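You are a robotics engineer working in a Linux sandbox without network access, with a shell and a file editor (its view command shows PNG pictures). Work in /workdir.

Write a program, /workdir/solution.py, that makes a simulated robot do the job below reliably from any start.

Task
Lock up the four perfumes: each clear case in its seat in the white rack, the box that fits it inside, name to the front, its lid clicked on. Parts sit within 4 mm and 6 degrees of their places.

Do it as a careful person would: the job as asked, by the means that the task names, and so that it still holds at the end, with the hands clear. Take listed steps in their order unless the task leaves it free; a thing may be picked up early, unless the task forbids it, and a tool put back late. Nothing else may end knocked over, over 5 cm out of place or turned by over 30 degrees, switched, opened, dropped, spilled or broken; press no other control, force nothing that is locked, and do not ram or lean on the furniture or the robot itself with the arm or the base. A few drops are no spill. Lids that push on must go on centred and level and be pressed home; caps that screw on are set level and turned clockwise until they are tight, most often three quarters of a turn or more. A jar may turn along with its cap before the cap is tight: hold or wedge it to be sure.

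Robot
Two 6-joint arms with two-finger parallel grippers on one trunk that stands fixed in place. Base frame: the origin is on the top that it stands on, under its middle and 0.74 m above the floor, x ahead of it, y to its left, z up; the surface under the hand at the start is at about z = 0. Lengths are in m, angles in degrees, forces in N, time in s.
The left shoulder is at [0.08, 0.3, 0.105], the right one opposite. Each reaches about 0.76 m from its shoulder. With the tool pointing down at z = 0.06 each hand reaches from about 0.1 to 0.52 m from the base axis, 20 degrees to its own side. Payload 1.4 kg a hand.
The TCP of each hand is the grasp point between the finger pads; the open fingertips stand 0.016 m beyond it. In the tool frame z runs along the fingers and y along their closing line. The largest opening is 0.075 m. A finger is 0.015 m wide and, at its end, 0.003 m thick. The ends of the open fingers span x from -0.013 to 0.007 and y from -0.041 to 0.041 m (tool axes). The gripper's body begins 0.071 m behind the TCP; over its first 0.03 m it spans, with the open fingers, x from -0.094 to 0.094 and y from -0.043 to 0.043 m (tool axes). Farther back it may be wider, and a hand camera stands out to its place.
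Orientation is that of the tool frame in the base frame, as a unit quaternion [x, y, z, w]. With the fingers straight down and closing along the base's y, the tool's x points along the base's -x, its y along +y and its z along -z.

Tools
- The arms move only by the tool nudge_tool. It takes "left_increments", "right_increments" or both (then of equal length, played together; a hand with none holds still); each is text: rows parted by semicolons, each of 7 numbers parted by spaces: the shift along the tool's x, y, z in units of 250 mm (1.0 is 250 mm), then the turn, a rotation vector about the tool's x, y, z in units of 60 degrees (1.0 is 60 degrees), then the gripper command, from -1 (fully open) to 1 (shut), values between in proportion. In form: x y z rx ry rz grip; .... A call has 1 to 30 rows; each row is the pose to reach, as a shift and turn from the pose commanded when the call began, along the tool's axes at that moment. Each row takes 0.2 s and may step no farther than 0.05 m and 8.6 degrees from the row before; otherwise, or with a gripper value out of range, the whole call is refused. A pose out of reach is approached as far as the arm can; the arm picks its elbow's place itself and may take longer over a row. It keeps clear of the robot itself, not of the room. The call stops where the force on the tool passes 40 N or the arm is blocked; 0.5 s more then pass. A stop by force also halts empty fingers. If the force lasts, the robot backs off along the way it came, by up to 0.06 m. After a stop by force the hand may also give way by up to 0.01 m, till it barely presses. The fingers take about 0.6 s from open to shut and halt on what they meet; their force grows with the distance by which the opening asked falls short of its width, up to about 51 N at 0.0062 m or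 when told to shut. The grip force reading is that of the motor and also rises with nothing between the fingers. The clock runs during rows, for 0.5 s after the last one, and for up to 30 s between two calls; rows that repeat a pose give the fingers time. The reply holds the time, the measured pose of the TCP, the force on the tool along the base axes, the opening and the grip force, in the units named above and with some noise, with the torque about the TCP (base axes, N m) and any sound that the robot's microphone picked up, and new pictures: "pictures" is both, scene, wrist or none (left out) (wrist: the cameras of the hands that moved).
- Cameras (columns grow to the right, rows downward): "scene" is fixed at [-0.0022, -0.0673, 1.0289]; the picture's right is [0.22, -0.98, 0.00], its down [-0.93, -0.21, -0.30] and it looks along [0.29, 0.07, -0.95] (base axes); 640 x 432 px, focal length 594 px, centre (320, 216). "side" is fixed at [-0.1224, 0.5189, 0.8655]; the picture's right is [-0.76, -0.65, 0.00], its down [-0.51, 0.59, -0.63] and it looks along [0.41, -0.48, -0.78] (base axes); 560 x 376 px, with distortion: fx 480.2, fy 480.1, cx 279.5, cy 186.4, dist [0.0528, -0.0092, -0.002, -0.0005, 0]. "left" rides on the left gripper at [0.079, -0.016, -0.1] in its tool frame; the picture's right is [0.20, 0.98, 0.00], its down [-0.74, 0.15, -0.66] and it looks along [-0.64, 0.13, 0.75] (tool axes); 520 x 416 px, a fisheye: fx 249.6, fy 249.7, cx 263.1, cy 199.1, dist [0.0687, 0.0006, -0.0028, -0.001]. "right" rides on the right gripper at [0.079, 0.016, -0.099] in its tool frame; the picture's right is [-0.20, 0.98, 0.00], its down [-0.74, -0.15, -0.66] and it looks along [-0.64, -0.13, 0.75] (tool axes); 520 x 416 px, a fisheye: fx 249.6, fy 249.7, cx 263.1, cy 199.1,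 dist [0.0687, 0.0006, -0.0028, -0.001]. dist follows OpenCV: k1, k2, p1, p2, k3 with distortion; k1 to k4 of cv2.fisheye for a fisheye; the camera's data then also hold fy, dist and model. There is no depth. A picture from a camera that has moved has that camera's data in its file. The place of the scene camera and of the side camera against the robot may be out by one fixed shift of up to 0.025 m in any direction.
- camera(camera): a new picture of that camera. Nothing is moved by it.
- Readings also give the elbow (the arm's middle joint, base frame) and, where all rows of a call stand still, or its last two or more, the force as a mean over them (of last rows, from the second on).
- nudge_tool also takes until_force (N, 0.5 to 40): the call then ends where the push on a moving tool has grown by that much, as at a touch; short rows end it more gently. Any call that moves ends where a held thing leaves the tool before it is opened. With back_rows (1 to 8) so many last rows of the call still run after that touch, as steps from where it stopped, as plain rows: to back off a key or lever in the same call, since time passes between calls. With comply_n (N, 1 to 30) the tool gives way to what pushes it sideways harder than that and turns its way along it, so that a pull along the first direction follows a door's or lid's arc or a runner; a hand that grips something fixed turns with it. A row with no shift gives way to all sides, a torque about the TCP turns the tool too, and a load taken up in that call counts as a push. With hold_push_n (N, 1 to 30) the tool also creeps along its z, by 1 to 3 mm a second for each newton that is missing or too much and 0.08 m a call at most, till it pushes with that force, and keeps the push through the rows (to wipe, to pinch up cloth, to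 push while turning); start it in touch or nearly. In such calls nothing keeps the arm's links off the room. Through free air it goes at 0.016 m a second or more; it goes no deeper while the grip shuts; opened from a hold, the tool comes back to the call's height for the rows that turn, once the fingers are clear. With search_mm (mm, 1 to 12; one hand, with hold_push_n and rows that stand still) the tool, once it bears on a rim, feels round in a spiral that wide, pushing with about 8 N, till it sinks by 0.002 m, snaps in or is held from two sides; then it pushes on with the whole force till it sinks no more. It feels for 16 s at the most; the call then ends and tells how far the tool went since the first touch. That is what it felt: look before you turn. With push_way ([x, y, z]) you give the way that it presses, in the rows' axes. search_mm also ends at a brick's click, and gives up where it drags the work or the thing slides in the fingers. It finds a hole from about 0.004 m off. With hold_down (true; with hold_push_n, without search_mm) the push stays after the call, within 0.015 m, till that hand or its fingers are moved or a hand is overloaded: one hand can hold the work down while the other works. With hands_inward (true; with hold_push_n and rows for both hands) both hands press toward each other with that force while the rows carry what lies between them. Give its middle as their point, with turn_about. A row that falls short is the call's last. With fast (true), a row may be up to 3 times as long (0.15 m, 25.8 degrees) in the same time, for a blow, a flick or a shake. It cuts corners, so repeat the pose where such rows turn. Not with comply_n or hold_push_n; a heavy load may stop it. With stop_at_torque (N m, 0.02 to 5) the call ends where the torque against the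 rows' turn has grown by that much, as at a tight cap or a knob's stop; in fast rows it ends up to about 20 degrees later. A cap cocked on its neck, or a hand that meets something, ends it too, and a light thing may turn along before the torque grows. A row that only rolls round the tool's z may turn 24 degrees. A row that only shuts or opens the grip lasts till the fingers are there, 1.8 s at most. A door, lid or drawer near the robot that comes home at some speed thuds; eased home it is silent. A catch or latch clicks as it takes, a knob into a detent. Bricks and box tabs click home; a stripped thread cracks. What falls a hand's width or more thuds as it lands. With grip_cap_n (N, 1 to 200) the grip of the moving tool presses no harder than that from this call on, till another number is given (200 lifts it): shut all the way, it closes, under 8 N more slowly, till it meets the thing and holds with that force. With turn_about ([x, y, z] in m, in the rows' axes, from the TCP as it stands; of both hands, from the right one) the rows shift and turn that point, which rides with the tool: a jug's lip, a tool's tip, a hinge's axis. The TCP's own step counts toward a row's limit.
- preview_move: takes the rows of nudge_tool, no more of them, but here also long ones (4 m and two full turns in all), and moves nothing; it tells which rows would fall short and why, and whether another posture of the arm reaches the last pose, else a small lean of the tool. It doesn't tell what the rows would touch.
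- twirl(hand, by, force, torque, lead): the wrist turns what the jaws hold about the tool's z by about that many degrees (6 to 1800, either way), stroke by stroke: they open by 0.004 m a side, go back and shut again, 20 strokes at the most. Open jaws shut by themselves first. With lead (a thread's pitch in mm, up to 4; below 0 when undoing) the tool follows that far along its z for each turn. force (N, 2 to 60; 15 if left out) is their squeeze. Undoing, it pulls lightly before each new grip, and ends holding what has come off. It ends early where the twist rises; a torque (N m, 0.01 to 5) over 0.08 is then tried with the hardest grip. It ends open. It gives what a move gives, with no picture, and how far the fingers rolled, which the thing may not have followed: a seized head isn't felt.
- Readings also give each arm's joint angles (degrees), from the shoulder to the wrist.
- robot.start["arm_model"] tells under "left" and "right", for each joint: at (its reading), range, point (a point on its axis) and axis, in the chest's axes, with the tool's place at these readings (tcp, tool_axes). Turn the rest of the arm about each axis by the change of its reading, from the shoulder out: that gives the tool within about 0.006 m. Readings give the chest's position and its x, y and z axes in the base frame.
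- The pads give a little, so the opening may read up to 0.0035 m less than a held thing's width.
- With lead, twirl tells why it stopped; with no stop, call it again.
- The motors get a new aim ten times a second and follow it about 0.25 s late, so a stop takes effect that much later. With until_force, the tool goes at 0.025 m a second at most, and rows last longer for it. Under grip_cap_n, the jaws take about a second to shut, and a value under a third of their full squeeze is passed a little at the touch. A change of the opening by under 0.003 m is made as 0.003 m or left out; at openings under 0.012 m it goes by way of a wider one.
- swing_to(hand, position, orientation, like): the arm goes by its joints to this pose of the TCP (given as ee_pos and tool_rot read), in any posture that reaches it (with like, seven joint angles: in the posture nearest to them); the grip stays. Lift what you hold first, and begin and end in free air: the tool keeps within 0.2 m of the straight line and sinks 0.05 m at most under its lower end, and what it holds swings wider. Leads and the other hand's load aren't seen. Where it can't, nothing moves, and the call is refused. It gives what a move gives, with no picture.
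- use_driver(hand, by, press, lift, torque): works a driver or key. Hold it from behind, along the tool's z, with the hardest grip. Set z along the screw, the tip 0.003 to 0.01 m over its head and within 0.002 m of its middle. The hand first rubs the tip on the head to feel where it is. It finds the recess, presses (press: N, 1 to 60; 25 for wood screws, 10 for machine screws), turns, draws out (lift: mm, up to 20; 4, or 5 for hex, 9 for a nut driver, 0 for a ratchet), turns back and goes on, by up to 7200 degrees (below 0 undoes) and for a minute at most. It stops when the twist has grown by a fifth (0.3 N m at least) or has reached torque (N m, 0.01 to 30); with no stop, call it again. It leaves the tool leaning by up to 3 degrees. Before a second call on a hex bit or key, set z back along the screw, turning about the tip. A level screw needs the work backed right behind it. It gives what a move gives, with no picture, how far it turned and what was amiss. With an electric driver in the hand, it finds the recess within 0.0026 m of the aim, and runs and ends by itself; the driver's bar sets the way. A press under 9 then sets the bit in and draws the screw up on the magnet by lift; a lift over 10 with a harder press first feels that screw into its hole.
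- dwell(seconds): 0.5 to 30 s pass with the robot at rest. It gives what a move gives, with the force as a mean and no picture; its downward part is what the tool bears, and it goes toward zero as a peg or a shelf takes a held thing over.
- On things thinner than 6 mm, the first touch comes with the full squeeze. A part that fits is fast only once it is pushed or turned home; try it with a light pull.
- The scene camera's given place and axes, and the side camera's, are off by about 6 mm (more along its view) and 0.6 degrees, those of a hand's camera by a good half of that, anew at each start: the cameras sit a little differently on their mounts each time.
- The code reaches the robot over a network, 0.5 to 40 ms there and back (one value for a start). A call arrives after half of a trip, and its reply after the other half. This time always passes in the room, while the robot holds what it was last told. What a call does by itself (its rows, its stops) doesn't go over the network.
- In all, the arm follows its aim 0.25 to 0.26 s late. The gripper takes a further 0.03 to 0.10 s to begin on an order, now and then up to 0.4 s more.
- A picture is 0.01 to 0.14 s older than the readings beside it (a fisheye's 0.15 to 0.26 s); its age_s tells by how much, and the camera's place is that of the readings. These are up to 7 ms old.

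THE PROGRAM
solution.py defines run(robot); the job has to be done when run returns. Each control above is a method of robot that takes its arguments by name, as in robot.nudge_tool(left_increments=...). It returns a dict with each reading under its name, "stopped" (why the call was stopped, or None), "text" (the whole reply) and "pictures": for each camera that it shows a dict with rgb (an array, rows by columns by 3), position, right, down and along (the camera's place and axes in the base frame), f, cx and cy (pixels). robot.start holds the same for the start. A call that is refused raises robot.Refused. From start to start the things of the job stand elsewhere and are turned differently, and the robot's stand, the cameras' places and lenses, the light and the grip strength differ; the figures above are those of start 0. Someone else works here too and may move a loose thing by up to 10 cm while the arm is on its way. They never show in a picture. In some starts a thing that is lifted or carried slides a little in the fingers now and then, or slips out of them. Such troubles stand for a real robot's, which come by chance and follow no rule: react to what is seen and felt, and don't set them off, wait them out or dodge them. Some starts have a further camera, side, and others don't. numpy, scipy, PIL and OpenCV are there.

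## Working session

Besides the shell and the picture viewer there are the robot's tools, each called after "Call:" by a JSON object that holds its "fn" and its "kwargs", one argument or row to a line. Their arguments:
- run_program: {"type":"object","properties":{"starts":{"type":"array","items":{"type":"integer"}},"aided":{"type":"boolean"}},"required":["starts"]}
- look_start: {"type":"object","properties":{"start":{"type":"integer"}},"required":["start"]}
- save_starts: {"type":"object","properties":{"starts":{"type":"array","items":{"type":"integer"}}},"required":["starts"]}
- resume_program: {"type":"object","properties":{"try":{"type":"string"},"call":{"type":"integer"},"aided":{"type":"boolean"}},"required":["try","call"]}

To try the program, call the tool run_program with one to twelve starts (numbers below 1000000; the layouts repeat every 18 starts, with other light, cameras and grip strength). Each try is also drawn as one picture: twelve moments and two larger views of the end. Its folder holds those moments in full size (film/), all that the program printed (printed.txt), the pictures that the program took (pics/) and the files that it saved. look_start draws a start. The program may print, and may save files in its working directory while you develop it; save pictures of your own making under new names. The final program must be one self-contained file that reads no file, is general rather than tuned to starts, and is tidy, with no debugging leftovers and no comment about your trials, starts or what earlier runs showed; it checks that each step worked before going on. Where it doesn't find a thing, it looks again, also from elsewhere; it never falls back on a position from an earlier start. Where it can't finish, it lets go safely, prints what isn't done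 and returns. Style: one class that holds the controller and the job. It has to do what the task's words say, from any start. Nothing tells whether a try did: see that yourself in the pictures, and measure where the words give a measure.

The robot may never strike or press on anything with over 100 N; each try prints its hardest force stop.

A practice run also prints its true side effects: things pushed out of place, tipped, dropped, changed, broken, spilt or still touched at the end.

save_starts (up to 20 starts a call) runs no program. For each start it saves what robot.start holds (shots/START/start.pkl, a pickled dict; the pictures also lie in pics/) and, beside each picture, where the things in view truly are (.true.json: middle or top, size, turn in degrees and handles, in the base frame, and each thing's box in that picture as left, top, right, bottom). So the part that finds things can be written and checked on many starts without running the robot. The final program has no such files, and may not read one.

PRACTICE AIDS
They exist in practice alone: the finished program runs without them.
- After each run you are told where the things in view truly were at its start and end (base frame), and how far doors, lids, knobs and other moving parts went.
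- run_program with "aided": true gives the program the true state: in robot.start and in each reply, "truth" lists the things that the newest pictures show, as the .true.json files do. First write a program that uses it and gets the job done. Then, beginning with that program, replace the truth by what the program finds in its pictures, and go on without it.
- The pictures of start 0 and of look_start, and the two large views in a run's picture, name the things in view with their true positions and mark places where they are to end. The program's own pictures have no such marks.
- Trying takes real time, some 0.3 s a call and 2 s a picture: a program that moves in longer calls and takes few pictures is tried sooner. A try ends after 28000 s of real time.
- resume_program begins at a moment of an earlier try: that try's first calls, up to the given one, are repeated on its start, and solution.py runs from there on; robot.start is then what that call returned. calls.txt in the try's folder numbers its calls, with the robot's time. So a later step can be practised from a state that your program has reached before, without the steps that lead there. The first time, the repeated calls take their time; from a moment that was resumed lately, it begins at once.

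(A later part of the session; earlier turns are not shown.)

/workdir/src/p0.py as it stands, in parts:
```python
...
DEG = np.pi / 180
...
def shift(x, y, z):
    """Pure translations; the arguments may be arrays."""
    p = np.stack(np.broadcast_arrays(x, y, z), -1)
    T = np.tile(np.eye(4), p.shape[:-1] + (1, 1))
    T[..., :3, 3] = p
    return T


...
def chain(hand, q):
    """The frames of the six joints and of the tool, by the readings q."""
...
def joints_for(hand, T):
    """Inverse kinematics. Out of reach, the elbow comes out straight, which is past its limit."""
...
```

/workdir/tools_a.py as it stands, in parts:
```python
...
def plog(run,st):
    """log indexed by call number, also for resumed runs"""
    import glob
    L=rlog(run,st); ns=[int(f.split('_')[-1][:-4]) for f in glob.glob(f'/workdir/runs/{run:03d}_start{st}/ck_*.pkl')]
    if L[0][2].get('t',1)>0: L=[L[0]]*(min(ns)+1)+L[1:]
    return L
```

View /workdir/v/m0.png

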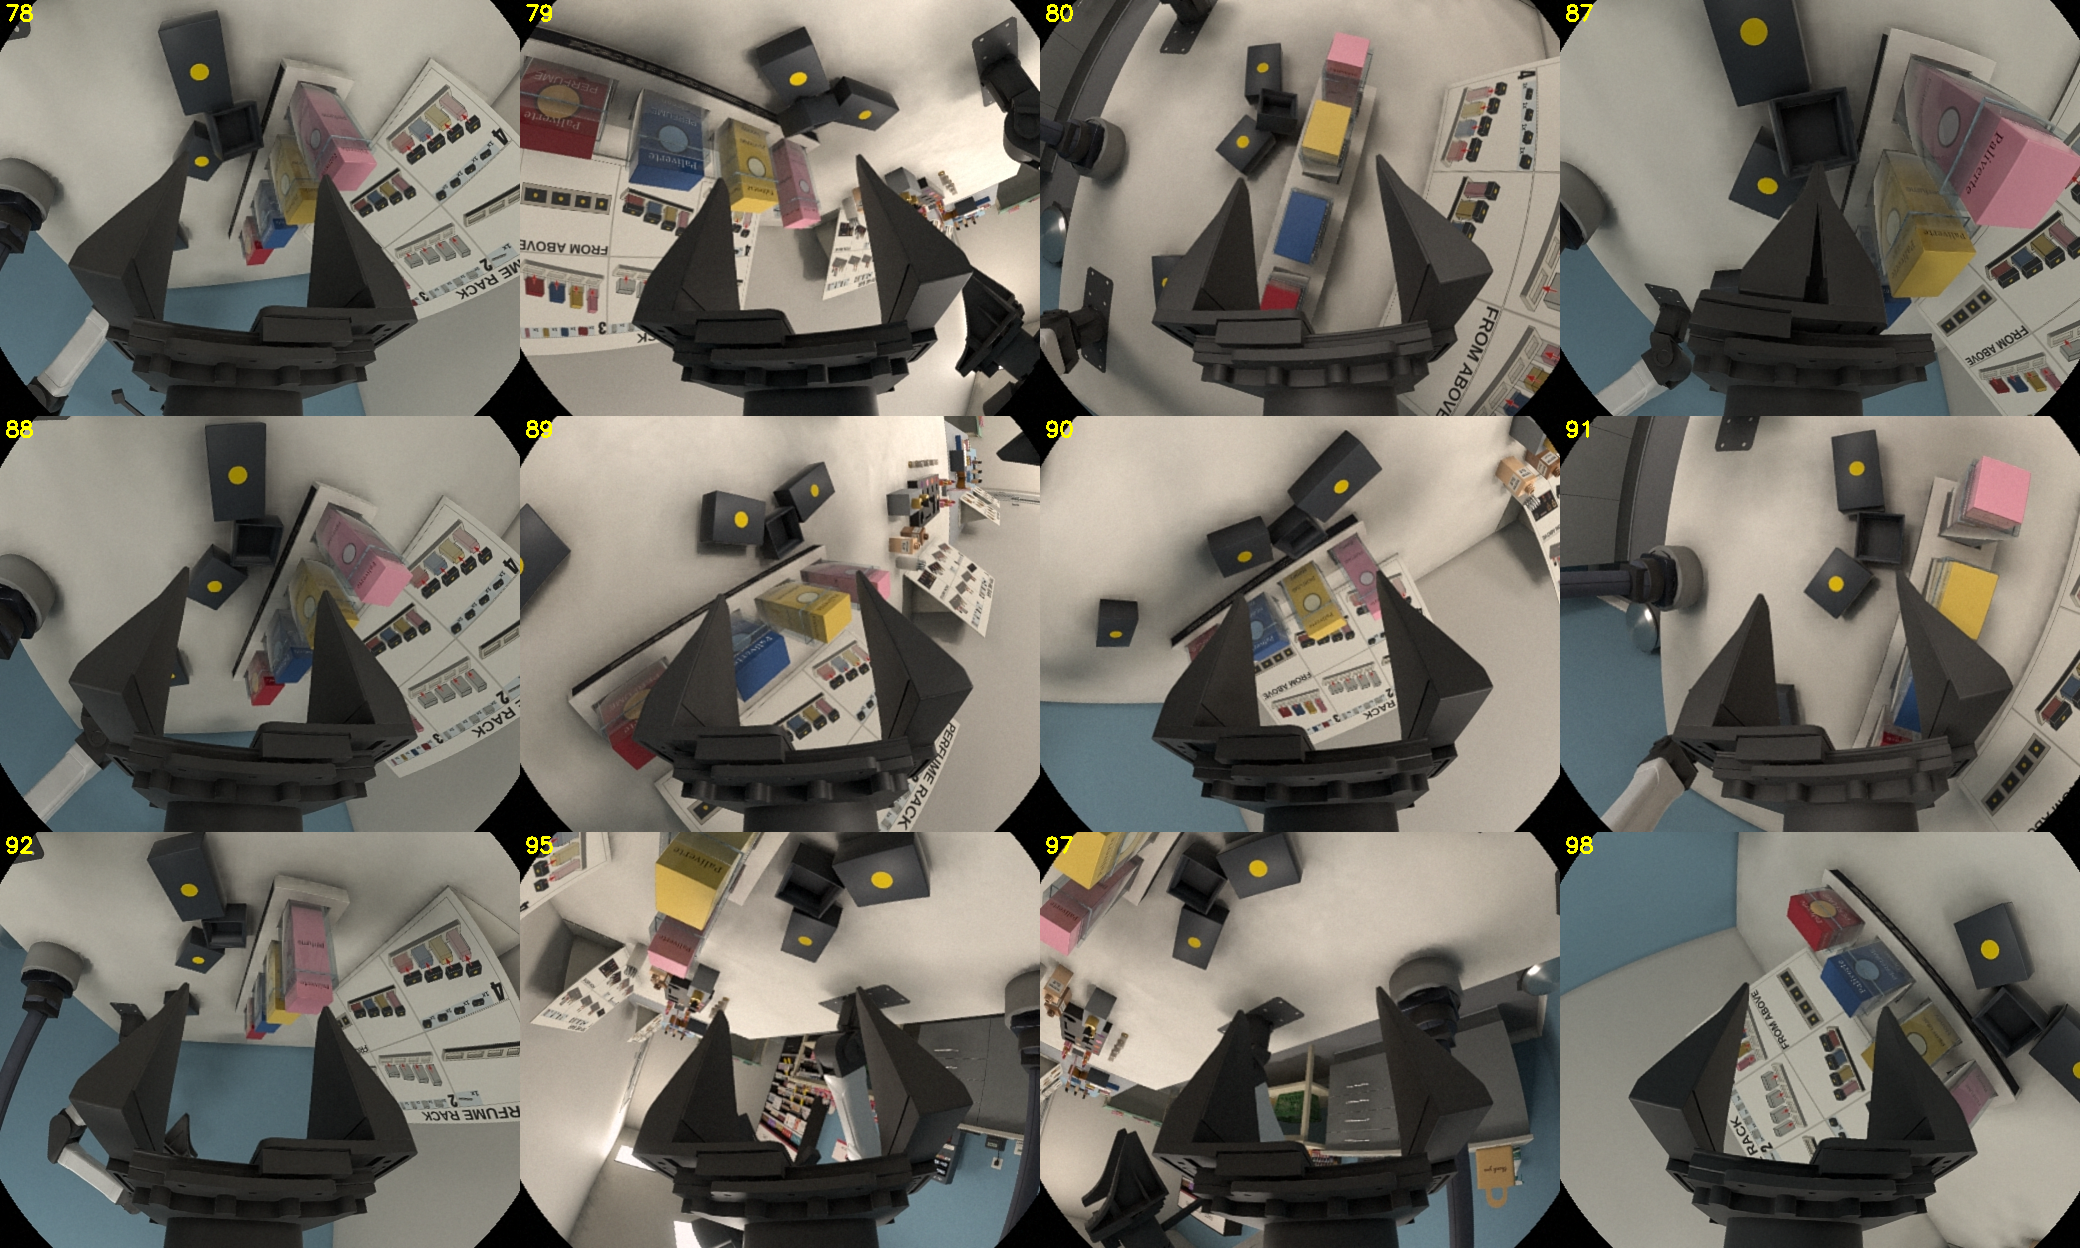

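```bash
cd /workdir; export OMP_NUM_THREADS=1 OPENBLAS_NUM_THREADS=1; sed -n '/DROP slim lid/,/PLAN broad lid/p' runs/026_start1016/dbg.txt | grep -v view | cut -c1-170 | tail -42 | head -30; python3 - <<'E'
from ts import *
L=plog(26,1016)
q=np.delete(L[449][2]['left_joint angles'],2)*DEG
T=chain('left',q)[-1]
for z in (0,.01,.02,.03,.045): print(z,joints_for('left',T@shift(0,0,-z))/DEG)
print(L[450][1]); print(L[450][2]['text'][:600]); print(L[451][1]['left_increments'][:300])
E
```

```text
[356 854s] DROP slim lid foot [283.  130.6 108.4] u0.26
[357 856s]  NOTE ['heard: thud']
[359 858s] TROUBLE slim lid Trouble('it slipped out of the fingers (on purpose)')
[359 858s] SEARCH slim lid [282.8 129.6 108.8]
[369 884s]  pic 92 l *sll:100/77 d[ 2.   0.4 -0.4  0.4  1.2  1.5]
[369 884s]  pic 92 r *sll:100/92 d[-0.7  0.7  0.6 -0.2 -0.1 -1.1]
[369 884s]  pic 92 l *sll:100/92 d[-1.6  0.1 -0.4 -0.5  0.2 -0.1]
[371 889s]  pic 93 l rack:95/203 brc:35/62! slc:95/21 *sll:100/104 d[ 0.7 -0.4 -0.5 -0.2  0.2 -0.3]
[371 889s]  FOUND slim lid [243.2 133.3  25.5] up-0.0 done False TRUE [0.257, 0.134, 0.025] 90
[371 889s] PLAN slim lid left w63 t45 half0 at [257.6 132.5  25.6] up-0.0 stand [370. 240.] up1
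[376 908s]  pic 94 l rack:99/159 *sll:98/99 d[-2.7 -0.   0.7  0.4  0.2  0.3]
[378 912s]  grip 62.7 f33.3 centre 0.4
[380 914s]  pic 95 l rack:97/175 slc:33/12! *sll:100/45 d[ 0.6 -0.7 -0.5 -0.6 -0.4 -0.5]
[380 914s]  REPLAN slim lid left w63 t47 half0 at [258.6 126.5  54.4] up-0.0 stand [460. 250.] up1
[383 928s]  pic 96 l *sll:91/45 d[-0.1  0.4 -0.2  0.   0.   0.2]
[386 935s] PLAN slim lid left w49 t20 half1 at [460. 250.   0.] up1.0 
[390 944s]  pic 97 l rack:100/50 slc:62/16! *sll:100/104 d[-0.9  3.1  0.9 -0.1  0.1  1. ]
[392 948s]  grip 48.6 f34.8 centre 0.2
[394 950s]  pic 98 l rack:86/59 slc:60/20! *sll:100/55 d[-0.3  0.2  0.4  0.1  0.2  0.3]
[398 962s]  pic 99 l *sll:87/62 d[ 1.3  0.  -9.   0.  -6.9  0.2] EST[-1.6  2.1 30.5] TRUE[-2.  2. 30.] y0 t10/0
[399 962s]  pic 100 r rack:87/137 slc:55/67! *sll:77/66 d[-0.4 -1.5 -0.6 -0.   0.4 -0.1] EST[-1.7  1.9 30.3] TRUE[-2.  2. 30.] y0 t10/0
[408 991s]  settle [-0.6  5.4] -> [ 2.2  2.  -0.5 -1.4  0.1] n 8 h 24.3
[409 991s]  pic 101 l *sll:85/62 d[0.2 0.1 0.2 0.  0.3 0. ] EST[ 1.5  0.  31.3] TRUE[ 1. -0. 31.] y0 t4/0
[410 991s]  pic 102 r rack:88/134 slc:53/67! *sll:90/66 d[ 0.3 -0.1 -0.8  0.1 -0.  -0.1] EST[ 1.7 -0.  30.7] TRUE[ 1. -0. 31.] y0 t4/0
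[418 1016s]  settle [2.7 1.3] -> [ 1.9  1.7 -0.1 -0.7  0. ] n 8 h 23.0
[419 1016s]  pic 103 l *sll:95/62 d[ 0.1  0.   0.3 -0.  -0.5 -0. ] EST[ 0.9  0.4 29.9] TRUE[ 0.  1. 30.] y0 t4/0
[420 1016s]  pic 104 r rack:87/133 slc:47/67! *sll:80/66 d[-0.  -0.3 -0.7 -0.   0.1 -0.1] EST[ 0.9  0.2 29.3] TRUE[ 0.  1. 30.] y0 t4/0
[428 1041s]  settle [1.9 1.4] -> [ 2.   2.7 -0.  -1.   0.1] n 8 h 24.2
[429 1045s]  moved F [-3.8  1.6  2. ] rel [ 3.4  5.7  6.4  0.3 -1.5  0.3]
[431 1049s]  push [ 0  0 -8] rel [ 3.5  5.8  6.6  0.4 -1.6  0.3] clicked False
0 [ 38.3  40.8  46.7  78.3  77.1 -51.2]
0.01 [ 38.   41.1  44.   80.8  77.  -51.5]
0.02 [ 37.7  41.6  40.8  83.5  77.  -51.8]
0.03 [ 37.4  42.4  37.1  86.5  76.9 -52.1]
0.045 [ 37.   44.6  29.4  92.1  76.8 -52.5]
{'left_increments': '0.020457 0.003749 -0.023629 0.017629 0.016415 0.001952 -0.642667;0.018877 0.006404 -0.059397 0.017461 0.016721 0.002018 -0.642667;0.015190 0.012002 -0.094626 0.014471 0.014874 0.002929 -0.642667;-0.023825 0.066220 -0.124185 -0.034232 -0.021502 0.017548 -0.642667;-0.053926 0.107013 -0.140623 -0.070693 -0.048532 0.028489 -0.642667;-0.082174 0.145249 -0.158221 -0.107275 -0.075385 0.039467 -0.642667;-0.082174 0.145249 -0.158221 -0.107275 -0.075385 0.039467 -0.642667;-0.082174 0.145249 -0.158221 -0.107275 -0.075385 0.039467 -0.642667;-0.089174 0.126765 -0.177153 -0.109321 -0.074471 0.031734 -0.642667'}
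t: 1087.9
left_ee_pos: [0.5043, -0.0352, 0.2117]
left_tool_rot: [0.685, 0.645, -0.06, 0.335]
left_force: [-7.5, 4.8, -8.2]
left_ft_torque: [-1.15, -1.52, 0.09]
left_grip_width: 0.0616
left_finger_force: 0.0
left_joint angles: [36.8, 48.7, 0.0, 20.9, 72.3, 77.3, -52.3]
left_elbow: [0.2351, 0.1691, 0.279]
right_ee_pos: [0.2211, -0.3003, 0.26]
right_tool_rot: [0.002, 0.942, -0.001, 0.336]
right_force: [0.2, 0.1, -1.2]
right_ft_torque: [0.0, -0.03, -0.05]
right_grip_width: 0.0749
right_finger_force: 0.1
right_joint angles: [0.0, -39.5, 0.0, 102.4, 77.8, 90.2, 0.2]
right_elbow: [-0.0881, -0.3, 0.30
-0.036149 0.070401 -0.013455 -0.071591 -0.039859 0.005173 -0.642667;-0.073004 0.140143 -0.033950 -0.143115 -0.080162 0.009680 -0.642667;-0.110231 0.208710 -0.061463 -0.214534 -0.120940 0.013569 -0.642667;-0.078062 0.208459 -0.109182 -0.223824 -0.115396 -0.022141 -0.642667;-0.025037 0.203379 -0.18545
```

```bash
cd /workdir; export OMP_NUM_THREADS=1 OPENBLAS_NUM_THREADS=1; python3 ts.py 26 1011 40 114 118 143
```

```text
(no output)
```

View /workdir/v/m0.png

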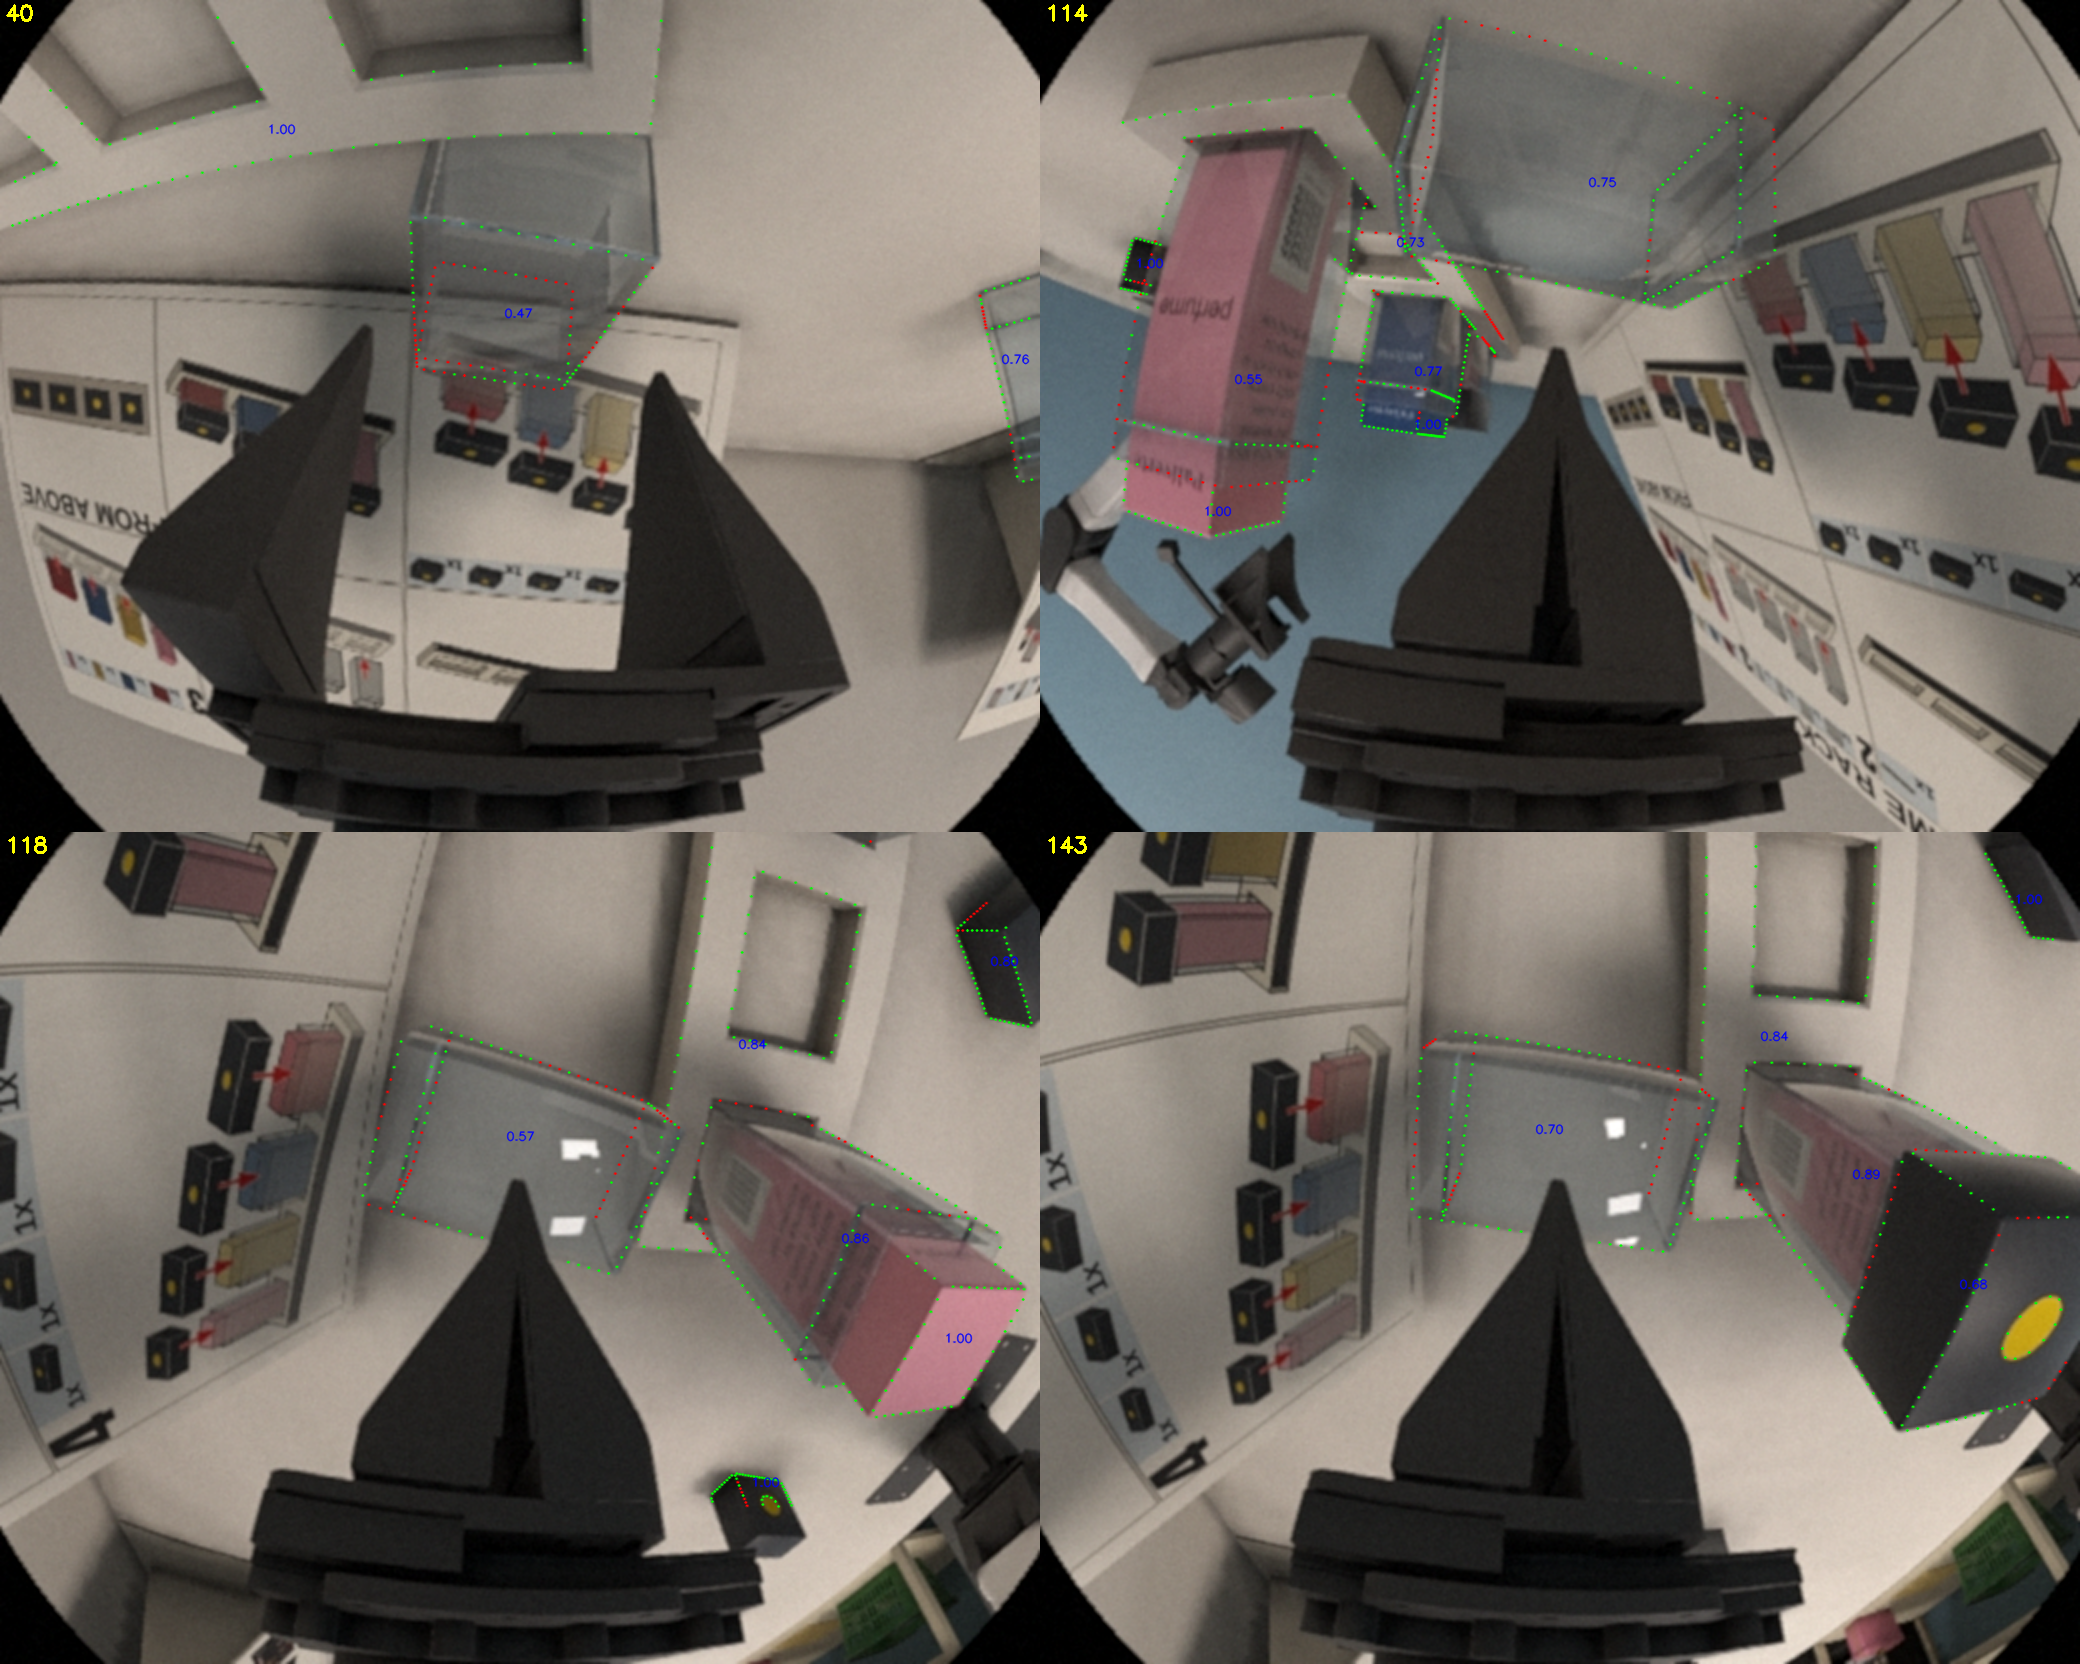

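```bash
cd /workdir; for s in 1011 1012 1017 1018; do echo == $s; grep -v "settle\|view\|moved F" runs/026_start$s/dbg.txt | grep -B3 -A6 "not where it should" | grep "FOUND\|TROUBLE\|\*.*!" | sed -E 's/ d\[[^]]*\]//; s/  +/ /g' | cut -c1-130; done; echo; grep -v "settle\|view\|moved F" runs/026_start1021/dbg.txt | grep "FOUND\|TROUBLE\|DROP\|PLAN broad case\|DRAG" | cut -c1-140;
```

```text
== 1011
[100 246s] FOUND broad case [408.6 343. 37.6] up1.0 done False TRUE [0.401, 0.342, 0.038] 0
[103 254s] pic 31 l rack:93/224 *brc:1/158!
[103 254s] TROUBLE broad case Trouble('it is not where it should be')
[113 283s] FOUND broad case [466.3 392.3 38. ] up1.0 done False TRUE [0.459, 0.39, 0.038] 0
[135 340s] FOUND slim case [489.4 162. 19.8] up-0.0 done False TRUE [0.48, 0.162, 0.022] 90
[138 352s] pic 40 l rack:100/80 *slc:47/119!
[138 352s] TROUBLE slim case Trouble('it is not where it should be')
[148 379s] FOUND slim case [489.1 162.2 19.9] up-0.0 done False TRUE [0.48, 0.162, 0.022] 90
[278 692s] pic 74 l rack:90/22 *tal:72/85!
[278 692s] TROUBLE tall lid Trouble('it is not where it should be')
[290 728s] FOUND tall lid [257.3 368.4 25.7] up0.0 done False TRUE [0.251, 0.369, 0.026] 90
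[426 1058s] pic 110 r rack:74/125 brc:79/53 *brl:62/83!
[426 1058s] TROUBLE broad lid Trouble('it is not where it should be')
[435 1079s] FOUND broad lid [223.3 -37. 13.9] up-1.0 done False TRUE [0.215, -0.035, 0.015] 180
[455 1150s] pic 118 l rack:84/83 *slc:56/125!
[455 1150s] TROUBLE slim case Trouble('it is not where it should be')
[465 1176s] pic 121 l *slc:59/147!
[465 1176s] FOUND slim case [487.4 164.4 19.4] up0.0 done False TRUE [0.477, 0.161, 0.022] 90
[469 1195s] pic 122 l rack:86/68 *slc:56/125!
[469 1195s] TROUBLE slim case Trouble('it is not where it should be')
[479 1222s] FOUND slim case [486.7 162.5 20.5] up-0.0 done False TRUE [0.477, 0.161, 0.022] 90
[509 1302s] pic 132 r rack:77/148 brc:69/63 *brl:66/83!
[509 1302s] TROUBLE broad lid Trouble('it is not where it should be')
[519 1324s] FOUND broad lid [224.5 -39. 12. ] up-1.0 done False TRUE [0.215, -0.035, 0.015] 180
== 1012
[137 310s] FOUND tall box [ 305.7 -111.2 28.8] up0.2 done False TRUE [0.296, -0.106, 0.029] 79
[141 324s] pic 40 l rack:92/95 *tab:73/104!
[141 324s] TROUBLE tall box Trouble('it is not where it should be')
[154 363s] FOUND tall box [ 306.3 -110.3 28.8] up0.2 done False TRUE [0.296, -0.106, 0.029] 79
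== 1017
[354 892s] pic 90 r rack:85/172 *tal:19/96!
[354 892s] TROUBLE tall lid Trouble('it is not where it should be')
[362 915s] FOUND tall lid [ 216.5 -127.4 15.5] up-1.0 done False TRUE [0.22, -0.124, 0.015] 180
== 1018
[484 1212s] FOUND slim lid [231.4 281.9 15.1] up-1.0 done False TRUE [0.228, 0.283, 0.015] 180
[488 1230s] pic 129 l rack:78/23 slc:45/22! *sll:73/75!
[488 1230s] TROUBLE slim lid Trouble('it is not where it should be')
[497 1259s] FOUND slim lid [231.1 282.1 14.8] up-1.0 done False TRUE [0.228, 0.283, 0.015] 180
[606 1535s] pic 155 l rack:60/25! slc:100/16 *sll:68/82!
[606 1535s] TROUBLE slim lid Trouble('it is not where it should be')
[617 1568s] FOUND slim lid [231.3 280.4 15.2] up-1.0 done False TRUE [0.228, 0.283, 0.015] 180

[65 171s] PLAN broad case left w43 t20 half0 at [463.5 347.9   0. ] up1.0 
[74 193s]  REPLAN broad case left w43 t19 half0 at [460.  347.9  24.6] up1.0 stand [160. -70.] up1
[75 196s] TROUBLE broad case Trouble('it slipped out of the fingers')
[87 222s]  FOUND broad case [431.5 272.8  21.6] up-0.0 done False TRUE [0.424, 0.259, 0.022] 90
[87 222s] NO PLAN broad case
[87 222s] DRAG broad case left [431.2 272.1  57.3] z [ 0.  0. -1.] way [-25.  -43.3   0. ]
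[92 245s] TROUBLE broad case Trouble('the tall case has been moved')
[101 267s]  FOUND tall case [351.7 301.4  54. ] up1.0 done False TRUE [0.345, 0.288, 0.054] 0
[111 303s]  FOUND slim case [492.  216.7  46. ] up1.0 done False TRUE [0.483, 0.201, 0.046] 0
[111 303s] NO PLAN broad case
[111 303s] DRAG broad case left [430.4 272.5  56.7] z [ 0. -0. -1.] way [-25.  -43.3   0. ]
[114 317s] TROUBLE broad case Trouble('the squat box has been moved')
[124 344s]  FOUND squat box [ 555.6 -325.1   36. ] up1.0 done False TRUE [0.536, -0.34, 0.035] 0
[192 499s] DROP tall box foot [150.7 -98.9  21.3] u0.96
[195 503s] TROUBLE tall box Trouble('it slipped out of the fingers (on purpose)')
[207 534s]  FOUND tall box [ 149.5 -100.9   59.9] up1.0 done False TRUE [0.136, -0.108, 0.059] 0
[273 693s] DROP squat box foot [ 507.3 -377.4   24.4] u0.58
[276 697s] TROUBLE squat box Trouble('it slipped out of the fingers (on purpose)')
[288 725s]  FOUND squat box [ 506.9 -376.8   35.2] up1.0 done False TRUE [0.486, -0.391, 0.035] 0
[422 1032s] DROP squat lid foot [302.6 -48.2 120. ] u0.58
[425 1036s] TROUBLE squat lid Trouble('it slipped out of the fingers (on purpose)')
[436 1062s]  FOUND squat lid [299.3 -64.6  14.7] up1.0 done False TRUE [0.286, -0.076, 0.015] 0
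[459 1113s] PLAN broad case left w69 t85 half0 at [427.4 310.9  20.7] up0.0 stand [238.6  15. ] up0
[482 1170s]  REPLAN broad case left w69 t83 half0 at [421.4 311.9  46.3] up-0.0 stand [278.6 243.1] up0
[484 1177s] TROUBLE broad case Trouble('it slipped out of the fingers')
[496 1203s]  FOUND broad case [406.9 251.3  20.4] up-0.0 done False TRUE [0.398, 0.238, 0.022] 90
[496 1203s] PLAN broad case left w69 t90 half0 at [405.9 289.3  20.6] up-0.0 stand [318.1 255.6] up0
[530 1288s]  REPLAN broad case left w69 t86 half0 at [398.1 289.2  45.8] up-0.0 stand [230.2  46.6] up0
[535 1302s] PLAN broad case right w69 t-40 half0 at [230.2  46.6  21.5] up0.0 stand [ 250. -400.] up1
[566 1377s] PLAN broad case right w43 t10 half1 at [ 250. -400.    0.] up1.0 
```

```bash
cd /workdir; export OMP_NUM_THREADS=1 OPENBLAS_NUM_THREADS=1; grep -B1 "has been moved" runs/026_start*/dbg.txt | cut -c1-190 | grep -v "^--"; python3 ts.py 26 1021 $(grep -B1 "has been moved" runs/026_start1021/dbg.txt | grep -o "pic [0-9]*" | cut -c5-)
```

```text
runs/026_start1015/dbg.txt-[184 440s]  pic 46 l rack:87/304 tal:12/96! brl:38/71! tac:71/109 *tab:98/122 d[ 1.1  2.  -0.   0.1 -0.2 -0.9]
runs/026_start1015/dbg.txt:[184 440s] TROUBLE tall box Trouble('the tall lid has been moved')
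runs/026_start1018/dbg.txt-[263 672s]  pic 72 r rack:77/109 *slb:100/43 d[-0.6  0.6  0.1  0.4  0.5 -0. ]
runs/026_start1018/dbg.txt:[263 672s] TROUBLE slim box Trouble('the broad lid has been moved')
runs/026_start1018/dbg.txt-[347 875s]  pic 96 r rack:74/165 tal:4/64! brc:98/73 *brb:97/101 d[ 0.1  0.7  0.6 -0.2  0.1  0.1]
runs/026_start1018/dbg.txt:[347 875s] TROUBLE broad box Trouble('the tall lid has been moved')
runs/026_start1020/dbg.txt-[125 319s]  pic 34 r rack:97/267 sll:26/104! *brc:86/139 d[-11.9   1.9 -10.7   0.2  10.4   0.2]
runs/026_start1020/dbg.txt:[125 319s] TROUBLE broad case Trouble('the slim lid has been moved')
runs/026_start1021/dbg.txt-[92 245s]  pic 26 l slc:12/149! tac:21/148! *brc:94/151 d[ 1.2  1.4 -1.5  0.1 -0.2  0.5]
runs/026_start1021/dbg.txt:[92 245s] TROUBLE broad case Trouble('the tall case has been moved')
runs/026_start1021/dbg.txt-[114 317s]  pic 33 l rack:100/121 sqb:18/54! *brc:88/160 d[ 0.5  0.  -0.6 -0.4 -0.5  0.1]
runs/026_start1021/dbg.txt:[114 317s] TROUBLE broad case Trouble('the squat box has been moved')
runs/026_start1022/dbg.txt-[246 583s]  pic 65 r rack:79/102 sll:21/74! *tal:100/59 d[ 0.1 -0.6 -0.8  4.4 -0.1  0.2]
runs/026_start1022/dbg.txt:[246 583s] TROUBLE tall lid Trouble('the slim lid has been moved')
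```

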